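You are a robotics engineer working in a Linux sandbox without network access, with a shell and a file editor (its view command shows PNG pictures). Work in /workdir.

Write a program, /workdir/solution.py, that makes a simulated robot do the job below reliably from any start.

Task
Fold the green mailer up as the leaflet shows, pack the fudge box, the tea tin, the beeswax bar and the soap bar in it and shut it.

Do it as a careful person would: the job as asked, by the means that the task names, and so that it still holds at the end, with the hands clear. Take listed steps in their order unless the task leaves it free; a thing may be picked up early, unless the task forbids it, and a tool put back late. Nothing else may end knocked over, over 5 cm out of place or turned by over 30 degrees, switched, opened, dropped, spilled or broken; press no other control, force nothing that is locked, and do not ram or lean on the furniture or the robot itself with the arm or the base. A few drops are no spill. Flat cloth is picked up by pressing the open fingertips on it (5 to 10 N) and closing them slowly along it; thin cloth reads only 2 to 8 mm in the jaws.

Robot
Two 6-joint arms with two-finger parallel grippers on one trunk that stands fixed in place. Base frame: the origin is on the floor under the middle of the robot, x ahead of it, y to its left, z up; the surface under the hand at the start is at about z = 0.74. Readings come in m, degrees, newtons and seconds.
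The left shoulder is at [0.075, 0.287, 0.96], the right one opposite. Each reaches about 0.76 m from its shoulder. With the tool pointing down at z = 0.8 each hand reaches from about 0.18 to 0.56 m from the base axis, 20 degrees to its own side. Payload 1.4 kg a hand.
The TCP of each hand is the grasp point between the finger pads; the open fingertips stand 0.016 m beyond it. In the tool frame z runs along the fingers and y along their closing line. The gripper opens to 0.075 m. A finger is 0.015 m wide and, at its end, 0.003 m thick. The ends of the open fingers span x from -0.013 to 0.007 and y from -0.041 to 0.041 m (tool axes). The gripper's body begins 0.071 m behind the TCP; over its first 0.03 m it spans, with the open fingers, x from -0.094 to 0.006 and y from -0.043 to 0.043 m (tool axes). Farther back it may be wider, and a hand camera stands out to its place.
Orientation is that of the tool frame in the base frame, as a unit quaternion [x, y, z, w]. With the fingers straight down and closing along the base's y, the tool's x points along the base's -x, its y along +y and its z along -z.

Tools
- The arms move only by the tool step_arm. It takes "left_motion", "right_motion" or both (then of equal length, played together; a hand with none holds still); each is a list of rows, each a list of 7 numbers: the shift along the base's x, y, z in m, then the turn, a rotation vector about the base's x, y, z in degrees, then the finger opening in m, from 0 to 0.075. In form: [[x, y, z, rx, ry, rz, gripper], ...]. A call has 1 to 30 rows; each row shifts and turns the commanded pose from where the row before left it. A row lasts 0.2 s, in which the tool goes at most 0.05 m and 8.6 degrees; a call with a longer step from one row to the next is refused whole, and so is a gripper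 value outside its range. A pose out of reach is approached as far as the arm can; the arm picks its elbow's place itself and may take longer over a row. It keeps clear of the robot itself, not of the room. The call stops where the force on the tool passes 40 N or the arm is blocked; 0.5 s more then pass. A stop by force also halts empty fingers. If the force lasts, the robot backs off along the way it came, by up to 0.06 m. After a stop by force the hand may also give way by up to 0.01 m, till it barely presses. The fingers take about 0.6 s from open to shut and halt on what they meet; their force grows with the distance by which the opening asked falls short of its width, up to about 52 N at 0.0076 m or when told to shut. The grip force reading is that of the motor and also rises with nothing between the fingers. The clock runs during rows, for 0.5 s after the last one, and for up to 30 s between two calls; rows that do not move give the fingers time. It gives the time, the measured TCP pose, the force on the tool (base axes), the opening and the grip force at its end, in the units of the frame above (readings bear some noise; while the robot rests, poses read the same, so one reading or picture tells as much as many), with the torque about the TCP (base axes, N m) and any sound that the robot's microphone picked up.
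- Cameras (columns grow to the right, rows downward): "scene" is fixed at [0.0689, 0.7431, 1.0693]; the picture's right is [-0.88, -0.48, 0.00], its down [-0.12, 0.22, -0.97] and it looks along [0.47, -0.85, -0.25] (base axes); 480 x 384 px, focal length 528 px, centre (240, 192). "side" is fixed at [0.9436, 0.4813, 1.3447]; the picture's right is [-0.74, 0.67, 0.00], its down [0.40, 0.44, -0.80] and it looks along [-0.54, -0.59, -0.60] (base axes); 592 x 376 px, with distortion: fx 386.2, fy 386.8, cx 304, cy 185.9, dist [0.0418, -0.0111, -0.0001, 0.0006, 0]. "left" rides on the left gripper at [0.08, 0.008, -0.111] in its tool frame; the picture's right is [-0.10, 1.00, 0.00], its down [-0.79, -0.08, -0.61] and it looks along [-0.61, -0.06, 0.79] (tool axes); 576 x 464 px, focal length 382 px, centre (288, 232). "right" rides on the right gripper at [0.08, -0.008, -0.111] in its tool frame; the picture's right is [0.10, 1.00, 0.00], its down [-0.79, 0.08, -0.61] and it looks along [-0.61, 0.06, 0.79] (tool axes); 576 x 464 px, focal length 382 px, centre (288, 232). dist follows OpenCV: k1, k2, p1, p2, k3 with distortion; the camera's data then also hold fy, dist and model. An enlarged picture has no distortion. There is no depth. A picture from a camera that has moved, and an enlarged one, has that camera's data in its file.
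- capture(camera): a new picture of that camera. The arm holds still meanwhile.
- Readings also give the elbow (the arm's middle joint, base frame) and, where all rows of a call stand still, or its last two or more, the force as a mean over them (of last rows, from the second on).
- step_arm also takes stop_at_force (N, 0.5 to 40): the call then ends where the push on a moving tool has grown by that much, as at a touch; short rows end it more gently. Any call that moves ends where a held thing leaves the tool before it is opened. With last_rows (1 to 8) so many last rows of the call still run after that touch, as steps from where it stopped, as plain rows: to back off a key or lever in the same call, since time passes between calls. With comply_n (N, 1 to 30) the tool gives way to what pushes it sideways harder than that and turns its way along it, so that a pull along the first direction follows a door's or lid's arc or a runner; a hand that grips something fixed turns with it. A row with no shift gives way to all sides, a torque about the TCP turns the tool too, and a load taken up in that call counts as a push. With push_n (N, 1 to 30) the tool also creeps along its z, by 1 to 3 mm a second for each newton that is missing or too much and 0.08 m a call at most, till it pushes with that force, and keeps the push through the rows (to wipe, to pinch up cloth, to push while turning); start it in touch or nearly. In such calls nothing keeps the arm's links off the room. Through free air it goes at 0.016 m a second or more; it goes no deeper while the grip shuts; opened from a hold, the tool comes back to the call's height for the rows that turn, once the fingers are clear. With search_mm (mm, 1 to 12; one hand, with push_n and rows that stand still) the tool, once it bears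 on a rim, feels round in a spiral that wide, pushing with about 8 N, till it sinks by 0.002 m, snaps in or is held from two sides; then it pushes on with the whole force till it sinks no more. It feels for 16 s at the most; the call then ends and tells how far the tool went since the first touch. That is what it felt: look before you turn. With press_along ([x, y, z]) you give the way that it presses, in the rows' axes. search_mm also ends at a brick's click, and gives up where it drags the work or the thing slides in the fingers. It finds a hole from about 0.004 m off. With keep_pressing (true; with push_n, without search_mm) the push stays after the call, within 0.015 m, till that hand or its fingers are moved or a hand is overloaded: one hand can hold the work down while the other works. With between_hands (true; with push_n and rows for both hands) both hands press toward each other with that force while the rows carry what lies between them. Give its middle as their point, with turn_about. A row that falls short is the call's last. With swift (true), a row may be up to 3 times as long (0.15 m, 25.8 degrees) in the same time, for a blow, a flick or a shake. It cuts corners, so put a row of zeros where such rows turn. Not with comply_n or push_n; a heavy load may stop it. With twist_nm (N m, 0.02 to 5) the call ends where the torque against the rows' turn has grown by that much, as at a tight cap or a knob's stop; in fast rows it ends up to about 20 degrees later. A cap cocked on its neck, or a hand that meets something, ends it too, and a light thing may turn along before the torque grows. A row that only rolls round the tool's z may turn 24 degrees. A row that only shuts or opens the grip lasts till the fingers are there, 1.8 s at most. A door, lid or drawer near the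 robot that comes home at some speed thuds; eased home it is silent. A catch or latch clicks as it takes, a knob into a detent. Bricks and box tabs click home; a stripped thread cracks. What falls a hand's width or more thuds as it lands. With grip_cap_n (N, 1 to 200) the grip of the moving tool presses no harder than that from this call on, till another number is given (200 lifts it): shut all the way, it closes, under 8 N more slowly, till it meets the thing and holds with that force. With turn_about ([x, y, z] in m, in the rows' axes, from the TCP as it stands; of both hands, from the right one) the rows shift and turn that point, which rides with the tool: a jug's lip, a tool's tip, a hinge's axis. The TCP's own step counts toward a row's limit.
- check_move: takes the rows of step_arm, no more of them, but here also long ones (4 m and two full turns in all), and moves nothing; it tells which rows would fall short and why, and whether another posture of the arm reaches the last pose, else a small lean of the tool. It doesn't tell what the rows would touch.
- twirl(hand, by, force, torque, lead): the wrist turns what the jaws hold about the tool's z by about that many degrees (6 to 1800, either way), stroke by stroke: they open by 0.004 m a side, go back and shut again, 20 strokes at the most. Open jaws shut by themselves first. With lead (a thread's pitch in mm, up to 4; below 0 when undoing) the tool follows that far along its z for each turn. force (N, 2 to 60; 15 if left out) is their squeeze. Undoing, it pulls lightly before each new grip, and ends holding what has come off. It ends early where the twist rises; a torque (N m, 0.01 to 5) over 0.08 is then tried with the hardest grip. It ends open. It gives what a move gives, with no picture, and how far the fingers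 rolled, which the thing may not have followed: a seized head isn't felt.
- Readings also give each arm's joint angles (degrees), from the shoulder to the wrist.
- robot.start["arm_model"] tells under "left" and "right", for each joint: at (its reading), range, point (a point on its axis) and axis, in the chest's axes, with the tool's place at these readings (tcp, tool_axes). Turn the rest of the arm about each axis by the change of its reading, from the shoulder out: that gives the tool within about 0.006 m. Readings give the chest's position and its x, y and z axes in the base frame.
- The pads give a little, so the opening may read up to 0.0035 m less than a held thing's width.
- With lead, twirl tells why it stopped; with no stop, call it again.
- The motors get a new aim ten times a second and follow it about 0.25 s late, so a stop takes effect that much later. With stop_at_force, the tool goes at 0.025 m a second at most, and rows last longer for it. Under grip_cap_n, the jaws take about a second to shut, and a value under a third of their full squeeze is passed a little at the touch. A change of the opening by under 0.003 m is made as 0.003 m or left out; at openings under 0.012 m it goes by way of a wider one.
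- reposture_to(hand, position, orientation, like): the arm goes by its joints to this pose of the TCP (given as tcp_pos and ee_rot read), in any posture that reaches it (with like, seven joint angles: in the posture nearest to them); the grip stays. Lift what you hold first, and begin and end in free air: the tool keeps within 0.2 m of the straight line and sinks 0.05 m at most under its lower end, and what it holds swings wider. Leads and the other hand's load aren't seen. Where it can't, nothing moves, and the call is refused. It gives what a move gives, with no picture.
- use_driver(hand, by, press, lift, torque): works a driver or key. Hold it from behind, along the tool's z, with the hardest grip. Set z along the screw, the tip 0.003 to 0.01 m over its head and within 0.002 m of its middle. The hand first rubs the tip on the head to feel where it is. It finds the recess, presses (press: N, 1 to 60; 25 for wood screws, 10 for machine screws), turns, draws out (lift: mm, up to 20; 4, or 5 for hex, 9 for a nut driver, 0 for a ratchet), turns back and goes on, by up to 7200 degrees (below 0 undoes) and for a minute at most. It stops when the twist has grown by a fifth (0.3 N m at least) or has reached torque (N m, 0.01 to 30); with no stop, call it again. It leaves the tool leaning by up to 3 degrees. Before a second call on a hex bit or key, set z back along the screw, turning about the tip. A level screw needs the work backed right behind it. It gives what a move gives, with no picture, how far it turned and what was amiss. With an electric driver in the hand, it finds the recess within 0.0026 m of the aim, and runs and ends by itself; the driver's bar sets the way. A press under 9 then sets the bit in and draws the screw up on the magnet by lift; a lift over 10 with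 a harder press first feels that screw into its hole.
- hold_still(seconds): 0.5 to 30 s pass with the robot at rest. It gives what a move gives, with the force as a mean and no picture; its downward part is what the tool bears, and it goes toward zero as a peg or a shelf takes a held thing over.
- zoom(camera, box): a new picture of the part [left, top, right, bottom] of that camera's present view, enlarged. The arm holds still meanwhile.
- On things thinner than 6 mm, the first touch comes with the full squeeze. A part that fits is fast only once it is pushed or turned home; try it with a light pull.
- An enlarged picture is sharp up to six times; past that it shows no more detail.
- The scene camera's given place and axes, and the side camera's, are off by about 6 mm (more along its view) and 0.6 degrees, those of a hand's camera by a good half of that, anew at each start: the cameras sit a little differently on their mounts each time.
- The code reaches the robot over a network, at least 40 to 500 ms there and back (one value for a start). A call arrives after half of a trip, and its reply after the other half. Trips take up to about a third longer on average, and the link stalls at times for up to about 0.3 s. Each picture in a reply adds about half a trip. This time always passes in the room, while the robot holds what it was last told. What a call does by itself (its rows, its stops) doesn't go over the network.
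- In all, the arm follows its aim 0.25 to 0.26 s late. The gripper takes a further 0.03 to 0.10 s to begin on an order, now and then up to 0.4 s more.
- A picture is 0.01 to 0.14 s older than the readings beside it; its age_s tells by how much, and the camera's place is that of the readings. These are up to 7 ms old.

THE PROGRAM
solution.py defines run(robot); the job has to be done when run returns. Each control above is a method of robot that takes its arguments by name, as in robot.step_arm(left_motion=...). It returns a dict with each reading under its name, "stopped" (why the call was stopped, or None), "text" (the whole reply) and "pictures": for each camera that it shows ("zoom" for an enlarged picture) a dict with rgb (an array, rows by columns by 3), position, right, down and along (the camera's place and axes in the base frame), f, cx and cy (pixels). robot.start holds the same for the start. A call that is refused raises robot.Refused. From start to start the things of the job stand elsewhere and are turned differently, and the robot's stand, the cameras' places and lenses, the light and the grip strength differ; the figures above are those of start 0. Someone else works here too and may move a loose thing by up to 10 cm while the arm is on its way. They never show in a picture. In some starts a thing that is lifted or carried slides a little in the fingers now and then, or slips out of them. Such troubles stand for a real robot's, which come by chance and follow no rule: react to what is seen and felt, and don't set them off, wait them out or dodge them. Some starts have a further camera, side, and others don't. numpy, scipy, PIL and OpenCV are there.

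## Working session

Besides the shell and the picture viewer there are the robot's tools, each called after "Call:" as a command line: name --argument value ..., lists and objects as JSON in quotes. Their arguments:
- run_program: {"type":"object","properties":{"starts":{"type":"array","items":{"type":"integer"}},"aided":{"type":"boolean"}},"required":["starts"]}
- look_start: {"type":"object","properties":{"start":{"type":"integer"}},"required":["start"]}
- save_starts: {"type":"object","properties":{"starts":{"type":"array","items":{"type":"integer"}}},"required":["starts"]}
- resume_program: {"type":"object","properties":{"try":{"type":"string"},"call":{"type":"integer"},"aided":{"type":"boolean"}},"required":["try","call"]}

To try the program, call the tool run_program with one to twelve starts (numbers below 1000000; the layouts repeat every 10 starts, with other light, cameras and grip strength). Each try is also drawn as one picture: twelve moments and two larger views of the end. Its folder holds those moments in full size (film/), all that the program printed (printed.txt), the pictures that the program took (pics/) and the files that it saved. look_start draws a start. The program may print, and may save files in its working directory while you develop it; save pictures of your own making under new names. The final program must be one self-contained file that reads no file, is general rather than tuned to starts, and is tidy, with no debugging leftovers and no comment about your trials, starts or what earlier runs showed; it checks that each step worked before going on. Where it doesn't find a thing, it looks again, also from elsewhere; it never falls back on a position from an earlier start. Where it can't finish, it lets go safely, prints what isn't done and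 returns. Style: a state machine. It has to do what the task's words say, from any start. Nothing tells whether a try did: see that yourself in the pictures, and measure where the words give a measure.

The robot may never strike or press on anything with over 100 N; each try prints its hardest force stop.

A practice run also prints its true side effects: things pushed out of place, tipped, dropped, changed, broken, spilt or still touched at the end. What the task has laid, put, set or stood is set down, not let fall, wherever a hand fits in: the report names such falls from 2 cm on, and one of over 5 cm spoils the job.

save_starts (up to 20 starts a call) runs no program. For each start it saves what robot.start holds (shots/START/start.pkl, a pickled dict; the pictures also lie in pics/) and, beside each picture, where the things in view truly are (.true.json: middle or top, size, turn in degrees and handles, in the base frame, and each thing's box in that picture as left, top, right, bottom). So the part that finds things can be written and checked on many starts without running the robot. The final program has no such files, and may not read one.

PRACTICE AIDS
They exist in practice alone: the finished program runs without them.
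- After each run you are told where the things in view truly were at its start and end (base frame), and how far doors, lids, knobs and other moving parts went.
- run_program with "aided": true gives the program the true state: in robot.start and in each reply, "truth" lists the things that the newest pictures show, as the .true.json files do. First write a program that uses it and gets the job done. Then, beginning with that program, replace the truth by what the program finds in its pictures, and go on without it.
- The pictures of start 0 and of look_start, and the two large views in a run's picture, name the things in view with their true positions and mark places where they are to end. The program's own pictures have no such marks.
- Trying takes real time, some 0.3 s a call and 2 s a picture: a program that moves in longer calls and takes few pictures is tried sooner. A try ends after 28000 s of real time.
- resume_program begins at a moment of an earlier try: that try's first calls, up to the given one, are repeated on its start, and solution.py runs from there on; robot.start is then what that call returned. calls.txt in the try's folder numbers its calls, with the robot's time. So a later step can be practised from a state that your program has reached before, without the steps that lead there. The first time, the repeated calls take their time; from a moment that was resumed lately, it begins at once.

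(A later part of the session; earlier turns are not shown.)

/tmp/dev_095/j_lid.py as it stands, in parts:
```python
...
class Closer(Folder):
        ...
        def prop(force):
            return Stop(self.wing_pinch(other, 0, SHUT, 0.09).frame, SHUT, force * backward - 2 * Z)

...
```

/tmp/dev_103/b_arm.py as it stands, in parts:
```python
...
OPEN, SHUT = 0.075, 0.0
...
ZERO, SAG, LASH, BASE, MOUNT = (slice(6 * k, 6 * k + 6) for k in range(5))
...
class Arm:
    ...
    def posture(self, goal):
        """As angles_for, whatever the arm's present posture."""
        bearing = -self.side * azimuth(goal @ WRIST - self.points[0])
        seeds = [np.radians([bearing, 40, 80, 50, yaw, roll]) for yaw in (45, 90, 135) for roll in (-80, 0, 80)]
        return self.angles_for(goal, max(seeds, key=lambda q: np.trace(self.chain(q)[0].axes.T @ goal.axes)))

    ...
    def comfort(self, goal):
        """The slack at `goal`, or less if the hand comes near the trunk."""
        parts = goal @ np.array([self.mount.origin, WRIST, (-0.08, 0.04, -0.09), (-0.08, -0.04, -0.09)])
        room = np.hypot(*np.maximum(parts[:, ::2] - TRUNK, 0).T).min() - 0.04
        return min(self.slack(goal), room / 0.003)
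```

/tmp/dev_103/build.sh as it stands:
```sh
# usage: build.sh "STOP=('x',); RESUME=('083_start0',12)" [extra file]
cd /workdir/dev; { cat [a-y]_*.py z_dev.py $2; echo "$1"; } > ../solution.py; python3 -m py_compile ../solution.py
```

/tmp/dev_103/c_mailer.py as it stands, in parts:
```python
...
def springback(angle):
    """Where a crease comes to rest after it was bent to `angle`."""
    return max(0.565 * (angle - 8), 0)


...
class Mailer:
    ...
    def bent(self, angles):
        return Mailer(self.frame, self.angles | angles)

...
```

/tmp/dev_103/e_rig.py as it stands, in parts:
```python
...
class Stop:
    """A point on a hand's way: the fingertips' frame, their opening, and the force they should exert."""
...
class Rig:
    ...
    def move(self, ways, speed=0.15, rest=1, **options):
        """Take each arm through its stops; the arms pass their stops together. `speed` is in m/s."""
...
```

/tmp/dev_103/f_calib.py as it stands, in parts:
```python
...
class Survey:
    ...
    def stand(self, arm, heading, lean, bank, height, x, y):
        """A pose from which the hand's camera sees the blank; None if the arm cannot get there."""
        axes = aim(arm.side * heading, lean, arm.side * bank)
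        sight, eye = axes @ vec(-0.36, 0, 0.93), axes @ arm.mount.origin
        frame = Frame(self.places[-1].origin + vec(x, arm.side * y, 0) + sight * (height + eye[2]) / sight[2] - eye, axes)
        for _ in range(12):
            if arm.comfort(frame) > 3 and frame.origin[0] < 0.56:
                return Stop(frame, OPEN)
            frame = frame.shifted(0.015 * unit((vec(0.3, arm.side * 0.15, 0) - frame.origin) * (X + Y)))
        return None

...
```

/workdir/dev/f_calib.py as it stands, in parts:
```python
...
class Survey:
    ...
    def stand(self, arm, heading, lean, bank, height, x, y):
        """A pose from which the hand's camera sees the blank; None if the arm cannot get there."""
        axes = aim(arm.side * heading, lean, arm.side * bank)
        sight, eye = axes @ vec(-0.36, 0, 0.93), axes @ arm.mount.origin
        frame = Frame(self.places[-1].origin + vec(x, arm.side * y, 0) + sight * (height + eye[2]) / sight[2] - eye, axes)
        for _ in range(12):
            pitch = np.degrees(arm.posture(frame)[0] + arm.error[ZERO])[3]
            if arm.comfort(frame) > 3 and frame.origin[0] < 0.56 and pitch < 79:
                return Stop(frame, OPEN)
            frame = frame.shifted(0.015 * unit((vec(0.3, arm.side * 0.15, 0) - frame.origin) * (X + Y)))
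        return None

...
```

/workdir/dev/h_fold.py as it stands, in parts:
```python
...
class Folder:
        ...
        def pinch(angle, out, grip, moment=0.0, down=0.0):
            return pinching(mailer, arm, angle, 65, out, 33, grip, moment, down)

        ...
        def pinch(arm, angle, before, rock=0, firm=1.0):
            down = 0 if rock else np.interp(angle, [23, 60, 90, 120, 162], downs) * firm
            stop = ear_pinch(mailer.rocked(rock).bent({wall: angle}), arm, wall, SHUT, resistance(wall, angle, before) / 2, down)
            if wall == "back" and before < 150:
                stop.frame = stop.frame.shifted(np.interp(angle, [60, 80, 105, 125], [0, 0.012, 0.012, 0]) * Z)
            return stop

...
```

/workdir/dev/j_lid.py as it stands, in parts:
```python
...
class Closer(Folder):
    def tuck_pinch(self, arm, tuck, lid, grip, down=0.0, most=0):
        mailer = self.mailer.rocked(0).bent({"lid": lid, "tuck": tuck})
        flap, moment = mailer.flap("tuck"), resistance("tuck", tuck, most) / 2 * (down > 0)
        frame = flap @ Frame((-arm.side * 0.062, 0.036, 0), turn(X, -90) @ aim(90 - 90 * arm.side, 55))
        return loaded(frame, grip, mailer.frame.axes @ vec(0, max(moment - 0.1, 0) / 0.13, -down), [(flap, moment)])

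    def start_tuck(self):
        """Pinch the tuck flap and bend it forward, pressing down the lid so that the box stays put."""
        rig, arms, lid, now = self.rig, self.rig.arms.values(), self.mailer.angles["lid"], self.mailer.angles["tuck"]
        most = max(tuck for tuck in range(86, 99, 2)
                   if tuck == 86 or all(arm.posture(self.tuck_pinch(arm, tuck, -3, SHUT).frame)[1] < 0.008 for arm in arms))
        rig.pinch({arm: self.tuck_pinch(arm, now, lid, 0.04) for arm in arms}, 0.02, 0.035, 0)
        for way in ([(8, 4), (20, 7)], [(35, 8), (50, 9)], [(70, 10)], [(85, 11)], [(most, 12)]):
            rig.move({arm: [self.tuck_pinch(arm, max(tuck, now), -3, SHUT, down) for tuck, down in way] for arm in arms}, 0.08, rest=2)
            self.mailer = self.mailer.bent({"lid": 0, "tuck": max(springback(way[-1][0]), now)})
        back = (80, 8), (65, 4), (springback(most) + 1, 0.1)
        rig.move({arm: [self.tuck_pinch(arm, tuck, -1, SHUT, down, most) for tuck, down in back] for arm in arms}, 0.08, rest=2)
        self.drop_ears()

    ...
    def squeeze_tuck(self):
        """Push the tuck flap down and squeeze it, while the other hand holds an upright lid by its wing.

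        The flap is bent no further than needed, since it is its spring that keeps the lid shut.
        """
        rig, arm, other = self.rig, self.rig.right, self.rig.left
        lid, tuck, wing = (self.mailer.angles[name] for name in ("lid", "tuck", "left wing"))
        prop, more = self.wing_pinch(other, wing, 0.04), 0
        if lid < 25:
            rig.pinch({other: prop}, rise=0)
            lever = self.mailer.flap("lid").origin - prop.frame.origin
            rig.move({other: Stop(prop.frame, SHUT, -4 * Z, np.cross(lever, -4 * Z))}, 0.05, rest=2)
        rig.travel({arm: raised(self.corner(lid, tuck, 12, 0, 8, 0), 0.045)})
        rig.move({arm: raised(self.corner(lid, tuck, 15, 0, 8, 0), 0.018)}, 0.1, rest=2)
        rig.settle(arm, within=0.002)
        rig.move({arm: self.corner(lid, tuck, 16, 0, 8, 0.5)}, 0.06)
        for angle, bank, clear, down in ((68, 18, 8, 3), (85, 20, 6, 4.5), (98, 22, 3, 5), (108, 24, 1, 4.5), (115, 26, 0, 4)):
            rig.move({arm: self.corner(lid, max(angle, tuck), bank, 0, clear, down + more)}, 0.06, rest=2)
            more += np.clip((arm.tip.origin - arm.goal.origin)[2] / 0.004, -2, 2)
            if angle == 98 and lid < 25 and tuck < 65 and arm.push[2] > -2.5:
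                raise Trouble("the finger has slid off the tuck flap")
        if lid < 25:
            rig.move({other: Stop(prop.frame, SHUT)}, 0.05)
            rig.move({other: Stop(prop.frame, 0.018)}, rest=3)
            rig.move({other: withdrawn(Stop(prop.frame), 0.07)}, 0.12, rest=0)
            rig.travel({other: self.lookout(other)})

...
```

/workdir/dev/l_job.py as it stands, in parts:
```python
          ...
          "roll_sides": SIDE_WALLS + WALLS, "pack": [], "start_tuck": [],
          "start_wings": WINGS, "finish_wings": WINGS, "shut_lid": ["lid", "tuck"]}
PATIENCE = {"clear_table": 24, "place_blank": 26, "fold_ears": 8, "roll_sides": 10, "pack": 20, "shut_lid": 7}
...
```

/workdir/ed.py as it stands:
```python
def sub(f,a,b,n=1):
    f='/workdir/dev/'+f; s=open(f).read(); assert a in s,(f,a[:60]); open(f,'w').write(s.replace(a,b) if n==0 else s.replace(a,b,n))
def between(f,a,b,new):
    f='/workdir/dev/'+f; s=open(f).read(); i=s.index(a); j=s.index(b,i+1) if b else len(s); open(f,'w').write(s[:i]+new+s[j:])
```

```bash
cd /workdir; cat > /tmp/e.py <<'E'
from ed import *
between('j_lid.py','        most = max(tuck for tuck in range(86','        rig.pinch({arm: self.tuck_pinch(arm, now','')
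sub('j_lid.py','def start_tuck(self):','def start_tuck(self, most=97):')
sub('f_calib.py','''            pitch = np.degrees(arm.posture(frame)[0] + arm.error[ZERO])[3]
            if arm.comfort(frame) > 3 and frame.origin[0] < 0.56 and pitch < 79:''','''            if arm.comfort(frame) > 3 and frame.origin[0] < 0.56:''')
sub('j_lid.py','''        if lid < 25:
            rig.move({other: Stop(prop.frame, SHUT)}, 0.05)''','''        self.mailer = self.mailer.bent({"tuck": springback(122)})
        if lid < 25:
            rig.move({other: Stop(prop.frame, SHUT)}, 0.05)''')
sub('l_job.py','"shut_lid": ["lid", "tuck"]}','"shut_lid": ["lid"]}')
E
python3 /tmp/e.py; cd dev; sh build.sh "STOP=(); RESUME=None; TRIES=3"; cd ..; python3 -c "import solution" ; rm -f log.txt; sed -n 290,498p dev/h_fold.py
```

```text
    def fold_ear(self, arm, wall, most=145):
        """Push an ear round with the shut fingertips, so far that it stays turned in."""
        rig, mailer, name = self.rig, self.mailer.rocked(0), f"{arm.name} {wall} ear"
        angles, attitudes = EAR_PUSHES[wall]

        def push(angle, off=0.0, before=0):
            flap, attitude = mailer.flap(name, angle), [np.interp(angle, angles, v) for v in zip(*attitudes)]
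            frame = Frame(flap @ vec(0.026, 0.047, -0.006 - off), posed(mailer, arm, 0, 0, 0, *attitude).axes)
            return Stop(frame, SHUT, (off == 0) * 0.4 * resistance("ear", angle, before) / 0.047 * flap.axes[:, 2])

        now, rest = mailer.angles[name], springback(most)
        rig.travel({arm: raised(withdrawn(push(now, 0.015), 0.06), 0.03)})
        rig.move({arm: withdrawn(push(now, 0.012), 0.04)}, 0.15, rest=2)
        rig.settle(arm, within=0.003)
        rig.move({arm: push(now, 0.008)}, 0.08)
        for part in np.linspace(now, most, 9).reshape(3, 3):
            rig.move({arm: [push(angle, before=now / 0.565 + 8) for angle in part]}, 0.1)
        rig.move({arm: [push(angle, before=most) for angle in np.linspace(most, rest, 5)] + [push(rest - 5, 0.01)]}, 0.1)
        rig.move({arm: raised(withdrawn(push(rest - 5, 0.012), 0.06), 0.05)}, 0.15, rest=0)
        self.mailer = mailer.bent({name: rest})

    def fold_ears(self, arm, walls):
        other = self.rig.other(arm)
        self.hold(other, 38, 8, 90, 25, -10, 18, 0.1)
        for wall in walls:
            self.fold_ear(arm, wall)
        self.rig.travel({arm: self.lookout(arm)})
        self.let_go(other, 0.1)

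    def curled(self, arm, outer, roll):
        """The mailer with an outer wall at an angle, and its inner wall rolled over it by another."""
        top = np.interp(roll, [0, 20, 110, 180], [0, 10, 100, 90])
        return self.mailer.rocked(0).bent({arm.name + " outer": outer, arm.name + " top": top, arm.name + " inner": roll - top})

    def rolling(self, arm, outer, roll, reach=45, bank=45.0, off=0.0, force=0.0, drag=0.0, tilt=0.0, along=16, clear=5):
        """One fingertip `reach` along a side flap's inner wall, on its outer face; the other stays `clear` of the outer wall."""
        mailer = self.curled(arm, outer, roll).rocked(tilt)
        flap, axes = mailer.flap(arm.name + " inner"), mailer.flap(arm.name + " outer", 0).axes @ turn(X, -bank)
        tip, push = flap @ vec(along * MM, reach * MM, -CARD / 2 - off * MM), flap.axes @ vec(0, drag, force)
        gap = max(SIDE_X + CARD / 2 + clear * MM - abs((mailer.frame.inverse() @ tip)[0]), 0) / np.cos(np.radians(bank))
        frame = Frame(tip + gap / 2 * axes[:, 1], axes @ aim(0, np.interp(along, [-8, 16], [24, 36])))
        return Stop(frame, gap, push, np.cross(tip - frame.origin, push))

    def front_pinch(self, arm, grip, angle=85, tilt=0.0, down=0.0):
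        return pinching(self.mailer.rocked(tilt), arm, angle, 55, 38, 25, grip, 0.012 * down * (angle > 88), down)

    def raise_side(self, arm, tilt=25):
        """Tilt the mailer by its front wall with the other hand, put a finger under the side flap and swing that up."""
        rig, other = self.rig, self.rig.other(arm)

        def under(reach, off, outer=0, tilt=tilt, along=-25):
            return self.rolling(arm, outer, outer, reach, off=off, tilt=tilt, along=along)

        def held(angle=85, tilt=0.0, down=0.0):
            return self.front_pinch(other, SHUT, angle, tilt, down)

        rig.travel({arm: raised(under(95, 0), 0.06)})
        rig.pinch({other: self.front_pinch(other, 0.04, self.mailer.angles["front"])})
        rig.move({arm: under(90, 8)}, 0.15, rest=2)
        rig.settle(arm, within=0.003)
        rig.move({other: [held(86, tilt / 2), held(87, tilt)]}, 0.08, rest=2)
        rig.move({arm: [under(75, 28), under(40, 28)]}, 0.08)
        rig.move({other: [held(86, tilt / 2), held(), held(down=10)],
                  arm: [under(39, 22, 6, tilt / 2, -20), under(37, 15, 12, 0, -15), under(37, 12, 14, 0, -15)]}, 0.06, rest=2)
        rig.move({arm: [self.rolling(arm, outer, 16, 35, off=4, force=1.2, along=along) for outer, along in ((30, -8), (45, 0))]}, 0.08)
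        rig.move({other: [held(88, down=11), held(91, down=12)],
                  arm: [self.rolling(arm, outer, 16, 38, off=4, force=1.2, along=along) for outer, along in ((60, 8), (75, 16))]}, 0.08)
        rig.move({arm: self.rolling(arm, 87, 18, 38, off=3, force=1.2)}, 0.08)
        self.mailer = self.mailer.bent({"front": 89})

    def lower_side(self, arm):
        """Let a side flap sink back; it stays off the table."""
        rig = self.rig
        rig.move({arm: [self.rolling(arm, 65, 10, 44, off=4), self.rolling(arm, 45, 5, 44, off=6), self.rolling(arm, 30, 0, 50, off=12),
                        self.rolling(arm, 30, 0, 85, off=15)]}, 0.1, rest=0)
        self.mailer = self.curled(arm, 38, 5)

    def back_pinch(self, arm, grip, wall=92, ear=90, down=0.0, clear=False):
        mailer = self.mailer.rocked(0).bent({"back": wall, arm.name + " back ear": ear})
        frame = mailer.flap(arm.name + " back ear") @ Frame((0.039, 0.046, 0), turn(X, -90) @ turn(Y, 52) @ aim(0))
        return loaded(frame, grip, -down * Z, [(mailer.flap("back"), 0.03)]) if clear else Stop(frame, grip, -down * Z)

    def hold_back_wall(self, arm):
        """Pull the back wall upright by an ear, and press that ear on the floor."""
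        rig, wall, ear = self.rig, self.mailer.angles["back"], self.mailer.angles[arm.name + " back ear"]
        rig.pinch({arm: self.back_pinch(arm, 0.04, wall, ear)}, rise=0.02)
        rig.move({arm: [self.back_pinch(arm, SHUT, (wall + 90) / 2, (ear + 90) / 2, 1), self.back_pinch(arm, SHUT, down=2),
                        self.back_pinch(arm, SHUT, down=12)]}, 0.08, rest=2)
        self.mailer = self.mailer.bent({"back": 88, arm.name + " back ear": 90})

    def begin_roll(self, arm):
        """Swing a raised side flap up against the ears; returns the rest of the way for rolling it."""
        rig, (outer, top, inner) = self.rig, (self.mailer.angles[f"{arm.name} {part}"] for part in ("outer", "top", "inner"))
        if top + inner < 85:
            roll = max(top + inner - 8, 0)
            rig.travel({arm: raised(self.rolling(arm, outer - 3, roll, 85, off=15), 0.03)})
            rig.move({arm: [self.rolling(arm, outer - 3, roll, reach, off=14) for reach in (80, 38)]}, 0.1, rest=2)
            rig.move({arm: [self.rolling(arm, max(angle, outer), roll + more * (1 - roll / 100), 38, 45, 3, force)
                            for angle, more, force in ((50, 10, 0.7), (70, 16, 1), (88, 22, 1.2), (90, 42, 1.4), (90, 60, 1.7))]}, 0.08)
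            return [pose for pose in ROLL if pose[0] > 65 + 0.4 * roll]
        spot = self.cupping(arm, outer, 55, OPEN, 6) if outer < 75 else self.astride(arm, 0.035)
        rig.travel({arm: raised(withdrawn(spot, 0.07), 0.02)})
        rig.move({arm: withdrawn(spot, 0.06)}, 0.1, rest=2)
        rig.settle(arm, within=0.003)
        rig.move({arm: spot}, 0.08)
        if outer >= 75:
            return []
        rig.move({arm: [self.cupping(arm, (outer + 88) / 2, 48, OPEN, 0, 3), self.cupping(arm, 88, 35, 0.07, 0, 6)]}, 0.08)
        return ROLL_AGAIN

    def cupping(self, arm, outer, bank, gap, off, force=0.0):
        """One fingertip on a side flap's outer wall, the other above its curled inner wall."""
        flap, lying = (self.mailer.rocked(0).flap(arm.name + " outer", angle) for angle in (outer, 0))
        axes, tip = lying.axes @ turn(X, -bank), flap @ vec(0.016, 0.038, -CARD / 2 - (2 + off) * MM)
        frame, push = Frame(tip - gap / 2 * axes[:, 1], axes @ aim(0, 36)), force * flap.axes[:, 2]
        return Stop(frame, gap, push, np.cross(tip - frame.origin, push))

    def astride(self, arm, gap, lean=36, height=17, force=0.0, aside=0):
        """A finger on each side of a double wall; leaning far, the hand's body bears on the wall's ridge with `force`."""
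        floor = self.mailer.rocked(0)
        tips = floor.frame @ (vec(-arm.side * (105.2 + aside), 18, height) * MM)
        frame = Stop(Frame(tips, floor.flap(arm.name + " outer", 0).axes @ aim(0, lean))).frame
        return Stop(frame, gap, -force * Z, np.cross(frame.axes @ BODY_EDGE, -force * Z))

    def carry(self, place):
        """Slide the mailer to a place with both hands, as they hold it."""
        motion = place @ self.mailer.rocked(0).frame.inverse()
        self.rig.move({arm: Stop(motion @ arm.goal, SHUT, *arm.load.reshape(2, 3)) for arm in self.rig.arms.values()}, 0.06)
        self.mailer = Mailer(place, self.mailer.angles)

    def press_tabs(self, arm, clicks):
        """Keep a double wall shut with the fingers and press on its ridge, till `clicks` have been heard."""
        rig = self.rig
        rig.move({arm: self.astride(arm, SHUT)}, rest=4)
        self.carry(PRESS_PLACE)
        for force, gap in ((23, 0.0095), (28, 0.0095), (29, 0.009), (29, 0.0105), (30, 0.0095)):
            if rig.clicks >= clicks:
                break
            rig.move({arm: self.astride(arm, gap)}, rest=3)
            rig.move({arm: [self.astride(arm, gap, 48, 17, 2), self.astride(arm, gap, 48, 15, force)]}, 0.06, rest=4)
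            rig.move({arm: [self.astride(arm, gap, 48, 15), self.astride(arm, gap, height=12)]}, 0.12)
            rig.move({arm: self.astride(arm, SHUT, height=12)}, rest=3)
        self.carry(LID_PLACE if self.locked else ROLL_PLACE)

    def end_roll(self, arm, way):
        """Roll the inner wall down and lock both its tabs; a wall that stays loose is given room to spring back."""
        rig, clicks = self.rig, self.rig.clicks + 2
        try:
            if way:
                rig.move({arm: [self.rolling(arm, 90, *pose, 0.9 * pose[0] / pose[1], 2.5 * (pose[0] > 120)) for pose in way]}, 0.08)
                if np.linalg.norm(arm.tip.origin - arm.goal.origin) > 0.03:
                    raise Trouble("the inner wall has not rolled in")
            self.press_tabs(arm, clicks)
        finally:
            free = self.astride(arm, OPEN, height=32, aside=16)
            if rig.clicks >= clicks:
                free = self.astride(arm, 0.03)
                self.locked.add(arm.name + " outer")
                self.mailer = self.curled(arm, 90, 180).bent({f"{arm.name} {wall} ear": 90 for wall in ("front", "back")})
            if arm.load.any():
                rig.move({arm: Stop(arm.tip)}, 0.1)
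            rig.move({arm: Stop(arm.goal, max(arm.gap, 0.03))}, rest=2)
            rig.move({arm: [free, raised(withdrawn(free, 0.03), 0.05)]}, 0.08, rest=0)

    def release(self, arm):
        """Unload a pinch, open it and draw the hand out."""
        spot = arm.goal
        self.rig.move({arm: Stop(spot, SHUT)}, rest=2)
        self.rig.move({arm: Stop(spot, 0.03)}, rest=3)
        self.rig.move({arm: raised(withdrawn(Stop(spot, 0.03), 0.045), 0.025)}, 0.15, rest=0)

    def square_up(self, place):
        """Slide the mailer to a place by its front wall."""
        arm = self.rig.left if self.mailer.frame.origin[1] + 0.002 * wrap(self.mailer.frame.yaw + 90) > 0 else self.rig.right
        angle = self.mailer.angles["front"]
        self.rig.pinch({arm: self.front_pinch(arm, 0.04, angle)})
        self.mailer = Mailer(place, self.mailer.angles)
        self.rig.move({arm: self.front_pinch(arm, SHUT, angle)}, 0.05, rest=2)
        self.release(arm)

    def roll_side(self, arm):
        """Raise a side's outer wall, roll its inner wall in and lock it.

        Till the first side is locked the back wall leans out, and the other hand has to hold it upright.
        """
        rig, other, angles = self.rig, self.rig.other(arm), self.mailer.angles
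        first, lying = not self.locked, angles[arm.name + " outer"] < 25
        if lying:
            self.raise_side(arm)
        if lying and first:
            self.lower_side(arm)
            return self.release(other)
        if first:
            self.hold_back_wall(other)
            way = self.begin_roll(arm)
            rig.move({other: self.back_pinch(other, SHUT, 88, down=5, clear=True)}, 0.08)
        elif lying:
            way = ROLL
            rig.move({arm: [self.rolling(arm, 90, roll, 38, 45, 3, force) for roll, force in ((42, 1.4), (60, 1.7))],
                      other: [self.front_pinch(other, SHUT, 89, down=10)] * 2}, 0.08)
        else:
            rig.pinch({other: self.front_pinch(other, 0.04, angles["front"])})
            rig.move({other: self.front_pinch(other, SHUT, 89, down=10)}, 0.08)
            way = self.begin_roll(arm)
        self.end_roll(arm, way)
        if first:
            rig.move({other: self.back_pinch(other, SHUT, 88, 78, down=6)}, 0.08)
        self.release(other)
```

Call:
run_program --starts '[70,72,77,78]' --aided true

```text
start 70: the program ran to its end; ended at 1200 s after 690 calls; force stops 0; side effects: none; picture: runs/104_start70/film.png
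truly, at the start (base frame, m): green mailer middle [0.453, 0.0, 0.741], turned -147.0 degrees; fudge box middle [0.4, 0.282, 0.749], turned -10.0 degrees; green mailer inside top [0.455, -0.003, 0.743], turned -147.0 degrees; tea tin middle [0.587, 0.245, 0.749], turned 179.0 degrees; beeswax bar middle [0.386, -0.454, 0.748], turned -100.0 degrees; soap bar middle [0.293, -0.324, 0.749], turned 179.0 degrees; green mailer front wall middle [0.399, 0.082, 0.741], turned to 0.0 degrees (shut 90.0, open 0.0); green mailer right front ear middle [0.287, 0.007, 0.741], turned to -0.0 degrees (shut 90.0, open 0.0); green mailer right outer wall middle [0.335, -0.076, 0.741], turned to 0.0 degrees (shut 90.0, open 0.0); green mailer right inner wall middle [0.278, -0.114, 0.741], turned to 0.0 degrees (shut 90.0, open 0.0); green mailer right wall top middle [0.306, -0.095, 0.741], turned to 0.0 degrees (shut 90.0, open 0.0); green mailer right back ear middle [0.393, -0.154, 0.741], turned to 0.0 degrees (shut 90.0, open 0.0); green mailer left front ear middle [0.512, 0.155, 0.741], turned to -0.0 degrees (shut 90.0, open 0.0); green mailer left outer wall middle [0.57, 0.077, 0.741], turned to 0.0 degrees (shut 90.0, open 0.0); green mailer right lid wing middle [0.459, -0.23, 0.741], turned to 0.0 degrees (shut 90.0, open 0.0); green mailer back wall middle [0.506, -0.082, 0.741], turned to -0.0 degrees (shut 90.0, open 0.0)
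truly, at the end (base frame, m): green mailer middle [0.361, -0.005, 0.741], turned -89.0 degrees; fudge box middle [0.343, 0.06, 0.752], turned 4.0 degrees; green mailer inside top [0.365, -0.005, 0.743], turned -89.0 degrees; tea tin middle [0.344, -0.004, 0.752], turned -177.0 degrees; beeswax bar middle [0.401, 0.001, 0.751], turned -87.0 degrees; soap bar middle [0.35, -0.062, 0.752], turned -177.0 degrees; green mailer left wall top middle [0.36, 0.101, 0.805], turned to 89.5 degrees (shut 90.0, open 0.0); green mailer right wall top middle [0.362, -0.11, 0.805], turned to 82.1 degrees (shut 90.0, open 0.0); green mailer left outer wall middle [0.36, 0.104, 0.773], turned to 89.6 degrees (shut 90.0, open 0.0); green mailer right outer wall middle [0.362, -0.113, 0.773], turned to 89.6 degrees (shut 90.0, open 0.0); green mailer right front ear middle [0.325, -0.11, 0.772], turned to 89.6 degrees (shut 90.0, open 0.0); green mailer left front ear middle [0.323, 0.1, 0.772], turned to 89.6 degrees (shut 90.0, open 0.0); green mailer left lid wing middle [0.36, 0.093, 0.779], turned to 89.1 degrees (shut 90.0, open 0.0); green mailer right lid wing middle [0.361, -0.102, 0.779], turned to 89.1 degrees (shut 90.0, open 0.0); green mailer left inner wall middle [0.36, 0.097, 0.774], turned to 89.9 degrees (shut 90.0, open 0.0); green mailer right inner wall middle [0.362, -0.106, 0.774], turned to 97.2 degrees (shut 90.0, open 0.0)
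truly, parts that move: green mailer front wall turns from 90 (shut) to 0 (open) degrees: 0 at the start, 0 to 132.7 on the way, 89.2 at the end; green mailer right front ear turns from 90 (shut) to 0 (open) degrees: -0 at the start, -36.5 to 156.1 on the way, 89.6 at the end; green mailer right outer wall turns from 90 (shut) to 0 (open) degrees: 0 at the start, 0 to 90.4 on the way, 89.6 at the end; green mailer right inner wall turns from 90 (shut) to 0 (open) degrees: 0 at the start, 0 to 126.4 on the way, 97.2 at the end; green mailer right wall top turns from 90 (shut) to 0 (open) degrees: 0 at the start, 0 to 84 on the way, 82.1 at the end; green mailer right back ear turns from 90 (shut) to 0 (open) degrees: 0 at the start, -17.1 to 145.5 on the way, 89.6 at the end; green mailer left front ear turns from 90 (shut) to 0 (open) degrees: -0 at the start, -36 to 155.5 on the way, 89.6 at the end; green mailer left outer wall turns from 90 (shut) to 0 (open) degrees: 0 at the start, 0 to 90.4 on the way, 89.6 at the end

start 72: the program ran to its end; ended at 1210 s after 730 calls; force stops 0; side effects: none; picture: runs/104_start72/film.png
truly, at the start (base frame, m): green mailer middle [0.363, 0.098, 0.741], turned -114.0 degrees; fudge box middle [0.329, 0.464, 0.749], turned -102.0 degrees; green mailer inside top [0.367, 0.096, 0.743], turned -114.0 degrees; tea tin middle [0.615, 0.343, 0.749], turned 96.0 degrees; beeswax bar middle [0.424, -0.227, 0.748], turned 122.0 degrees; soap bar middle [0.52, -0.262, 0.749], turned 48.0 degrees; green mailer right wall top middle [0.291, -0.061, 0.741], turned to 0.0 degrees (shut 90.0, open 0.0); green mailer right inner wall middle [0.277, -0.093, 0.741], turned to 0.0 degrees (shut 90.0,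 open 0.0); green mailer right outer wall middle [0.305, -0.03, 0.741], turned to 0.0 degrees (shut 90.0, open 0.0); green mailer left front ear middle [0.331, 0.261, 0.741], turned to -0.0 degrees (shut 90.0, open 0.0); green mailer left outer wall middle [0.421, 0.225, 0.741], turned to 0.0 degrees (shut 90.0, open 0.0); green mailer right front ear middle [0.219, 0.015, 0.741], turned to -0.0 degrees (shut 90.0, open 0.0); green mailer front wall middle [0.274, 0.138, 0.741], turned to 0.0 degrees (shut 90.0, open 0.0); green mailer left wall top middle [0.435, 0.257, 0.741], turned to 0.0 degrees (shut 90.0, open 0.0); green mailer right back ear middle [0.396, -0.065, 0.741], turned to 0.0 degrees (shut 90.0, open 0.0); green mailer left inner wall middle [0.45, 0.289, 0.741], turned to 0.0 degrees (shut 90.0, open 0.0)
truly, at the end (base frame, m): green mailer middle [0.378, -0.01, 0.741], turned -93.0 degrees; fudge box middle [0.363, 0.05, 0.752], turned 177.0 degrees; green mailer inside top [0.382, -0.01, 0.743], turned -93.0 degrees; tea tin middle [0.364, -0.013, 0.752], turned 177.0 degrees; beeswax bar middle [0.419, -0.022, 0.751], turned -93.0 degrees; soap bar middle [0.358, -0.072, 0.752], turned -3.0 degrees; green mailer right wall top middle [0.373, -0.115, 0.805], turned to 88.3 degrees (shut 90.0, open 0.0); green mailer left wall top middle [0.383, 0.095, 0.805], turned to 88.9 degrees (shut 90.0, open 0.0); green mailer right outer wall middle [0.373, -0.119, 0.773], turned to 89.6 degrees (shut 90.0, open 0.0); green mailer right front ear middle [0.336, -0.114, 0.772], turned to 89.6 degrees (shut 90.0, open 0.0); green mailer right lid wing middle [0.373, -0.108, 0.779], turned to 89.1 degrees (shut 90.0, open 0.0); green mailer right inner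 wall middle [0.373, -0.112, 0.774], turned to 91.1 degrees (shut 90.0, open 0.0); green mailer left front ear middle [0.346, 0.096, 0.772], turned to 89.6 degrees (shut 90.0, open 0.0); green mailer left outer wall middle [0.383, 0.098, 0.773], turned to 89.6 degrees (shut 90.0, open 0.0); green mailer right back ear middle [0.409, -0.117, 0.771], turned to 89.6 degrees (shut 90.0, open 0.0); green mailer left lid wing middle [0.382, 0.087, 0.779], turned to 89.1 degrees (shut 90.0, open 0.0)
truly, parts that move: green mailer right wall top turns from 90 (shut) to 0 (open) degrees: 0 at the start, 0 to 90 on the way, 88.3 at the end; green mailer right inner wall turns from 90 (shut) to 0 (open) degrees: 0 at the start, 0 to 124.3 on the way, 91.1 at the end; green mailer right outer wall turns from 90 (shut) to 0 (open) degrees: 0 at the start, 0 to 90.5 on the way, 89.6 at the end; green mailer left front ear turns from 90 (shut) to 0 (open) degrees: -0 at the start, -35.6 to 155.2 on the way, 89.6 at the end; green mailer left outer wall turns from 90 (shut) to 0 (open) degrees: 0 at the start, 0 to 90.4 on the way, 89.6 at the end; green mailer right front ear turns from 90 (shut) to 0 (open) degrees: -0 at the start, -36.3 to 148.3 on the way, 89.6 at the end; green mailer front wall turns from 90 (shut) to 0 (open) degrees: 0 at the start, 0 to 151.5 on the way, 89.2 at the end; green mailer left wall top turns from 90 (shut) to 0 (open) degrees: 0 at the start, 0 to 98 on the way, 88.9 at the end

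start 77: the program ran to its end; ended at 1320 s after 714 calls; force stops 0; side effects: none; picture: runs/104_start77/film.png
truly, at the start (base frame, m): green mailer middle [0.447, 0.059, 0.741], turned -151.0 degrees; fudge box middle [0.37, 0.423, 0.749], turned -87.0 degrees; green mailer inside top [0.449, 0.055, 0.743], turned -151.0 degrees; tea tin middle [0.438, 0.31, 0.749], turned 106.0 degrees; beeswax bar middle [0.401, -0.364, 0.748], turned -67.0 degrees; soap bar middle [0.297, -0.304, 0.749], turned -134.0 degrees; green mailer right back ear middle [0.375, -0.091, 0.741], turned to 0.0 degrees (shut 90.0, open 0.0); green mailer right wall top middle [0.294, -0.025, 0.741], turned to 0.0 degrees (shut 90.0, open 0.0); green mailer right inner wall middle [0.264, -0.041, 0.741], turned to 0.0 degrees (shut 90.0, open 0.0); green mailer right outer wall middle [0.324, -0.008, 0.741], turned to 0.0 degrees (shut 90.0, open 0.0); green mailer right lid wing middle [0.435, -0.171, 0.741], turned to 0.0 degrees (shut 90.0, open 0.0); green mailer right front ear middle [0.283, 0.079, 0.741], turned to -0.0 degrees (shut 90.0, open 0.0); green mailer back wall middle [0.494, -0.028, 0.741], turned to -0.0 degrees (shut 90.0, open 0.0); green mailer front wall middle [0.401, 0.144, 0.741], turned to 0.0 degrees (shut 90.0, open 0.0); green mailer lid middle [0.54, -0.112, 0.741], turned to 0.0 degrees (shut 90.0, open 0.0); green mailer tuck flap middle [0.585, -0.194, 0.741], turned to -0.0 degrees (shut 90.0, open 0.0)
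truly, at the end (base frame, m): green mailer middle [0.38, -0.012, 0.741], turned -91.0 degrees; fudge box middle [0.366, 0.049, 0.752], turned 179.0 degrees; green mailer inside top [0.384, -0.012, 0.743], turned -91.0 degrees; tea tin middle [0.363, -0.015, 0.752], turned 178.0 degrees; beeswax bar middle [0.421, -0.02, 0.751], turned 90.0 degrees; soap bar middle [0.366, -0.07, 0.752], turned -179.0 degrees; green mailer right wall top middle [0.378, -0.117, 0.805], turned to 85.7 degrees (shut 90.0, open 0.0); green mailer left wall top middle [0.383, 0.094, 0.805], turned to 89.3 degrees (shut 90.0, open 0.0); green mailer right front ear middle [0.341, -0.116, 0.772], turned to 89.6 degrees (shut 90.0, open 0.0); green mailer right outer wall middle [0.378, -0.12, 0.773], turned to 89.6 degrees (shut 90.0, open 0.0); green mailer right lid wing middle [0.378, -0.109, 0.779], turned to 89.1 degrees (shut 90.0, open 0.0); green mailer right inner wall middle [0.378, -0.113, 0.774], turned to 93.7 degrees (shut 90.0, open 0.0); green mailer left front ear middle [0.346, 0.094, 0.772], turned to 89.6 degrees (shut 90.0, open 0.0); green mailer left outer wall middle [0.383, 0.097, 0.773], turned to 89.6 degrees (shut 90.0, open 0.0); green mailer left lid wing middle [0.382, 0.086, 0.779], turned to 89.1 degrees (shut 90.0, open 0.0); green mailer left inner wall middle [0.383, 0.09, 0.774], turned to 90.0 degrees (shut 90.0, open 0.0)
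truly, parts that move: green mailer right back ear turns from 90 (shut) to 0 (open) degrees: 0 at the start, -16 to 148 on the way, 89.6 at the end; green mailer right wall top turns from 90 (shut) to 0 (open) degrees: 0 at the start, 0 to 87.7 on the way, 85.7 at the end; green mailer right inner wall turns from 90 (shut) to 0 (open) degrees: 0 at the start, 0 to 125.1 on the way, 93.7 at the end; green mailer right outer wall turns from 90 (shut) to 0 (open) degrees: 0 at the start, 0 to 90.4 on the way, 89.6 at the end; green mailer right lid wing turns from 90 (shut) to 0 (open) degrees: 0 at the start, -4.8 to 155.5 on the way, 89.1 at the end; green mailer right front ear turns from 90 (shut) to 0 (open) degrees: -0 at the start, -35.6 to 150.4 on the way, 89.6 at the end; green mailer back wall turns from 90 (shut) to 0 (open) degrees: -0 at the start, -0 to 92 on the way, 91.1 at the end; green mailer front wall turns from 90 (shut) to 0 (open) degrees: 0 at the start, 0 to 152 on the way, 89.3 at the end

start 78: the program ran to its end; ended at 990 s after 579 calls; force stops 0; side effects: none; picture: runs/104_start78/film.png
truly, at the start (base frame, m): green mailer middle [0.404, 0.123, 0.741], turned -105.0 degrees; fudge box middle [0.298, 0.369, 0.749], turned 55.0 degrees; green mailer inside top [0.407, 0.122, 0.743], turned -105.0 degrees; tea tin middle [0.566, 0.425, 0.749], turned 149.0 degrees; beeswax bar middle [0.502, -0.201, 0.748], turned -163.0 degrees; soap bar middle [0.307, -0.232, 0.749], turned 124.0 degrees; green mailer left front ear middle [0.346, 0.279, 0.741], turned to -0.0 degrees (shut 90.0, open 0.0); green mailer right inner wall middle [0.348, -0.078, 0.741], turned to 0.0 degrees (shut 90.0, open 0.0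); green mailer right front ear middle [0.274, 0.019, 0.741], turned to -0.0 degrees (shut 90.0, open 0.0); green mailer right wall top middle [0.357, -0.045, 0.741], turned to 0.0 degrees (shut 90.0, open 0.0); green mailer left outer wall middle [0.441, 0.258, 0.741], turned to 0.0 degrees (shut 90.0, open 0.0); green mailer front wall middle [0.309, 0.15, 0.741], turned to 0.0 degrees (shut 90.0, open 0.0); green mailer right outer wall middle [0.366, -0.011, 0.741], turned to 0.0 degrees (shut 90.0, open 0.0); green mailer left wall top middle [0.45, 0.292, 0.741], turned to 0.0 degrees (shut 90.0, open 0.0); green mailer left inner wall middle [0.459, 0.325, 0.741], turned to 0.0 degrees (shut 90.0, open 0.0); green mailer right back ear middle [0.461, -0.032, 0.741], turned to 0.0 degrees (shut 90.0, open 0.0)
truly, at the end (base frame, m): green mailer middle [0.389, -0.014, 0.741], turned -89.0 degrees; fudge box middle [0.372, 0.044, 0.752], turned 1.0 degrees; green mailer inside top [0.393, -0.014, 0.743], turned -89.0 degrees; tea tin middle [0.374, -0.021, 0.752], turned -177.0 degrees; beeswax bar middle [0.432, -0.023, 0.751], turned -88.0 degrees; soap bar middle [0.379, -0.072, 0.752], turned -176.0 degrees; green mailer right wall top middle [0.391, -0.119, 0.805], turned to 78.2 degrees (shut 90.0, open 0.0); green mailer left wall top middle [0.387, 0.091, 0.805], turned to 88.4 degrees (shut 90.0, open 0.0); green mailer right front ear middle [0.354, -0.12, 0.772], turned to 89.6 degrees (shut 90.0, open 0.0); green mailer left front ear middle [0.35, 0.09, 0.772], turned to 89.6 degrees (shut 90.0, open 0.0); green mailer left outer wall middle [0.387, 0.094, 0.773], turned to 89.6 degrees (shut 90.0, open 0.0); green mailer right outer wall middle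 [0.391, -0.122, 0.773], turned to 89.7 degrees (shut 90.0, open 0.0); green mailer right lid wing middle [0.39, -0.111, 0.779], turned to 89.1 degrees (shut 90.0, open 0.0); green mailer left lid wing middle [0.387, 0.083, 0.779], turned to 89.1 degrees (shut 90.0, open 0.0); green mailer right inner wall middle [0.39, -0.115, 0.775], turned to 101.0 degrees (shut 90.0, open 0.0); green mailer left inner wall middle [0.387, 0.087, 0.774], turned to 90.9 degrees (shut 90.0, open 0.0)
truly, parts that move: green mailer left front ear turns from 90 (shut) to 0 (open) degrees: -0 at the start, -36 to 159.8 on the way, 89.6 at the end; green mailer right inner wall turns from 90 (shut) to 0 (open) degrees: 0 at the start, 0 to 120.3 on the way, 101 at the end; green mailer right front ear turns from 90 (shut) to 0 (open) degrees: -0 at the start, -36.1 to 151.3 on the way, 89.6 at the end; green mailer right wall top turns from 90 (shut) to 0 (open) degrees: 0 at the start, 0 to 80.2 on the way, 78.2 at the end; green mailer left outer wall turns from 90 (shut) to 0 (open) degrees: 0 at the start, 0 to 90.4 on the way, 89.6 at the end; green mailer front wall turns from 90 (shut) to 0 (open) degrees: 0 at the start, 0 to 151.8 on the way, 89.2 at the end; green mailer right outer wall turns from 90 (shut) to 0 (open) degrees: 0 at the start, 0 to 90.4 on the way, 89.7 at the end; green mailer left wall top turns from 90 (shut) to 0 (open) degrees: 0 at the start, 0 to 90.9 on the way, 88.4 at the end
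```

```bash
cd /workdir; ./lb 104 170 | uniq | grep -v 'blank \[\|^ scan\|^ place_blank@[0-9]*$'
```

```text
# 104_start70
 wake@0 calibrate@3
 calibrate@38 find_goods@38
 find_goods@53 clear_table@53,68,86,106 place_blank@106
 recalibrate@184 start_front@217
 [239] stopped in row 4 (right hand): the held thing left the tool (reset) [1.0, -1.0, 2.0] [-0.5, -0.5, 1.5]
 start_front@257 raise_front@257,275 raise_back@275,300 fold_ears@300,327,356 roll_sides@356,376
 [388] JUMP green mailer 27 0
 [390] stopped in row 13 (right hand): the held thing left the tool (reset) [0.4, 0.9, 0.9] [-0.3, 0.0, 3.1]
 [394] JUMP green mailer 21 0
 roll_sides@405
 [427] JUMP green mailer 25 1
 roll_sides@435 pack@435,456,480,518,557 start_tuck@561,578 start_wings@578,594 finish_wings@594
 [601] JUMP green mailer 31 4
 finish_wings@611,639 shut_lid@639,690
END fudg [-65 -17 11] t0; tea [ -1 -17 11] t0; bees [-5 40 10] t0; soap [ 57 -12 11] t0; {'front': 89, 'RfE': 90, 'Router': 90, 'Rinner': 97, 'Rtop': 82, 'RbE': 90, 'LfE'

# 104_start72
 wake@0 calibrate@3
 calibrate@37 find_goods@37
 find_goods@54 clear_table@54,72,92,101,117 place_blank@117
 recalibrate@202 start_front@230
 [251] stopped in row 5 (right hand): the held thing left the tool (reset) [-1.6, 0.3, 0.4] [0.5, 0.1, 1.2]
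!! start front: the right hand has not got the card
 start_front@255,296 raise_front@296,313 raise_back@313,338 fold_ears@338,370,401 roll_sides@401,422
 [434] JUMP green mailer 26 -2
 [436] stopped in row 10 (right hand): the held thing left the tool (reset) [0.3, 0.7, 0.3] [0.8, 0.1, 0.5]
 [440] JUMP green mailer 19 0
 roll_sides@450
 [474] JUMP green mailer 23 2
 roll_sides@483 pack@483
 [489] the right forearm leant on something, up to 6 N
 [490] the right forearm leant on something, up to 7 N
 [491] the right forearm leant on something, up to 9 N
 [492] the right forearm leant on something, up to 10 N
!! pack: something is in the way of a hand
 pack@492
 [493] the right forearm leant on something, up to 10 N
 [494] the right forearm leant on something, up to 5 N
 [495] the right forearm leant on something, up to 5 N
 pack@538,574,599,621 start_tuck@624,643 start_wings@643,659 finish_wings@659,689 shut_lid@689,730
END fudg [-59 -18 11] t0; tea [ 4 -14 11] t0; bees [10 42 10] t0; soap [ 63 -17 11] t0; leaf [-199 418 132] t0; {'Rtop': 88, 'Rinner': 91, 'Router': 90, 'LfE': 90, 'Loute

# 104_start77
 wake@0 calibrate@3
 calibrate@36 find_goods@36
 find_goods@55 clear_table@55,73,91,111 place_blank@111
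 recalibrate@188 start_front@220
 [238] stopped in row 5 (right hand): the held thing left the tool (reset) [1.5, 0.3, 0.7] [-0.5, -0.1, 0.4]
 start_front@256 raise_front@256,276 raise_back@276,306 fold_ears@306,336,367 roll_sides@367,387
 [401] JUMP green mailer 20 -2
 [403] stopped in row 14 (right hand): the held thing left the tool (reset) [0.5, 1.2, 0.5] [0.2, 0.3, 2.4]
 [407] JUMP green mailer 20 0
 roll_sides@417
 [440] JUMP green mailer 19 2
 roll_sides@449 pack@449,484,528,550,562,575,595 start_tuck@599,618 start_wings@618,635 finish_wings@635,663 shut_lid@663,714
END fudg [-61 -15 11] t0; tea [ 3 -17 11] t0; bees [ 7 41 10] t0; soap [ 58 -13 11] t0; leaf [-159 429 132] t0; {'RbE': 90, 'Rtop': 86, 'Rinner': 94, 'Router': 90, 'Rwing

# 104_start78
 wake@0 calibrate@3
 calibrate@44 find_goods@44
 find_goods@61 clear_table@61,76,95 place_blank@95
 recalibrate@117 start_front@143
 [162] stopped in row 5 (right hand): the held thing left the tool (reset) [2.8, -0.9, 1.1] [-0.9, -0.2, 1.5]
 start_front@180 raise_front@180,199 raise_back@199,229 fold_ears@229,255,283 roll_sides@283,304,330
 [351] JUMP green mailer 24 1
 roll_sides@359 pack@359,385,409
 [418] right hand out of reach, approached as far as the arm can: row 1 (row 1: the arm can't take that pose from this posture; short by 0.0 m and 3.0 degrees)
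!! pack: the arm stopped short: out of reach
 pack@418
 [447] JUMP soap bar 91 0 hover
 pack@449,468,488 start_tuck@492,511 start_wings@511,526 finish_wings@526,542 shut_lid@542,579
END fudg [-58 -16 11] t0; tea [ 7 -15 11] t0; bees [10 43 10] t0; soap [ 58 -11 11] t0; {'LfE': 90, 'Rinner': 101, 'RfE': 90, 'Rtop': 78, 'Louter': 90, 'front': 89, 'Rout
```

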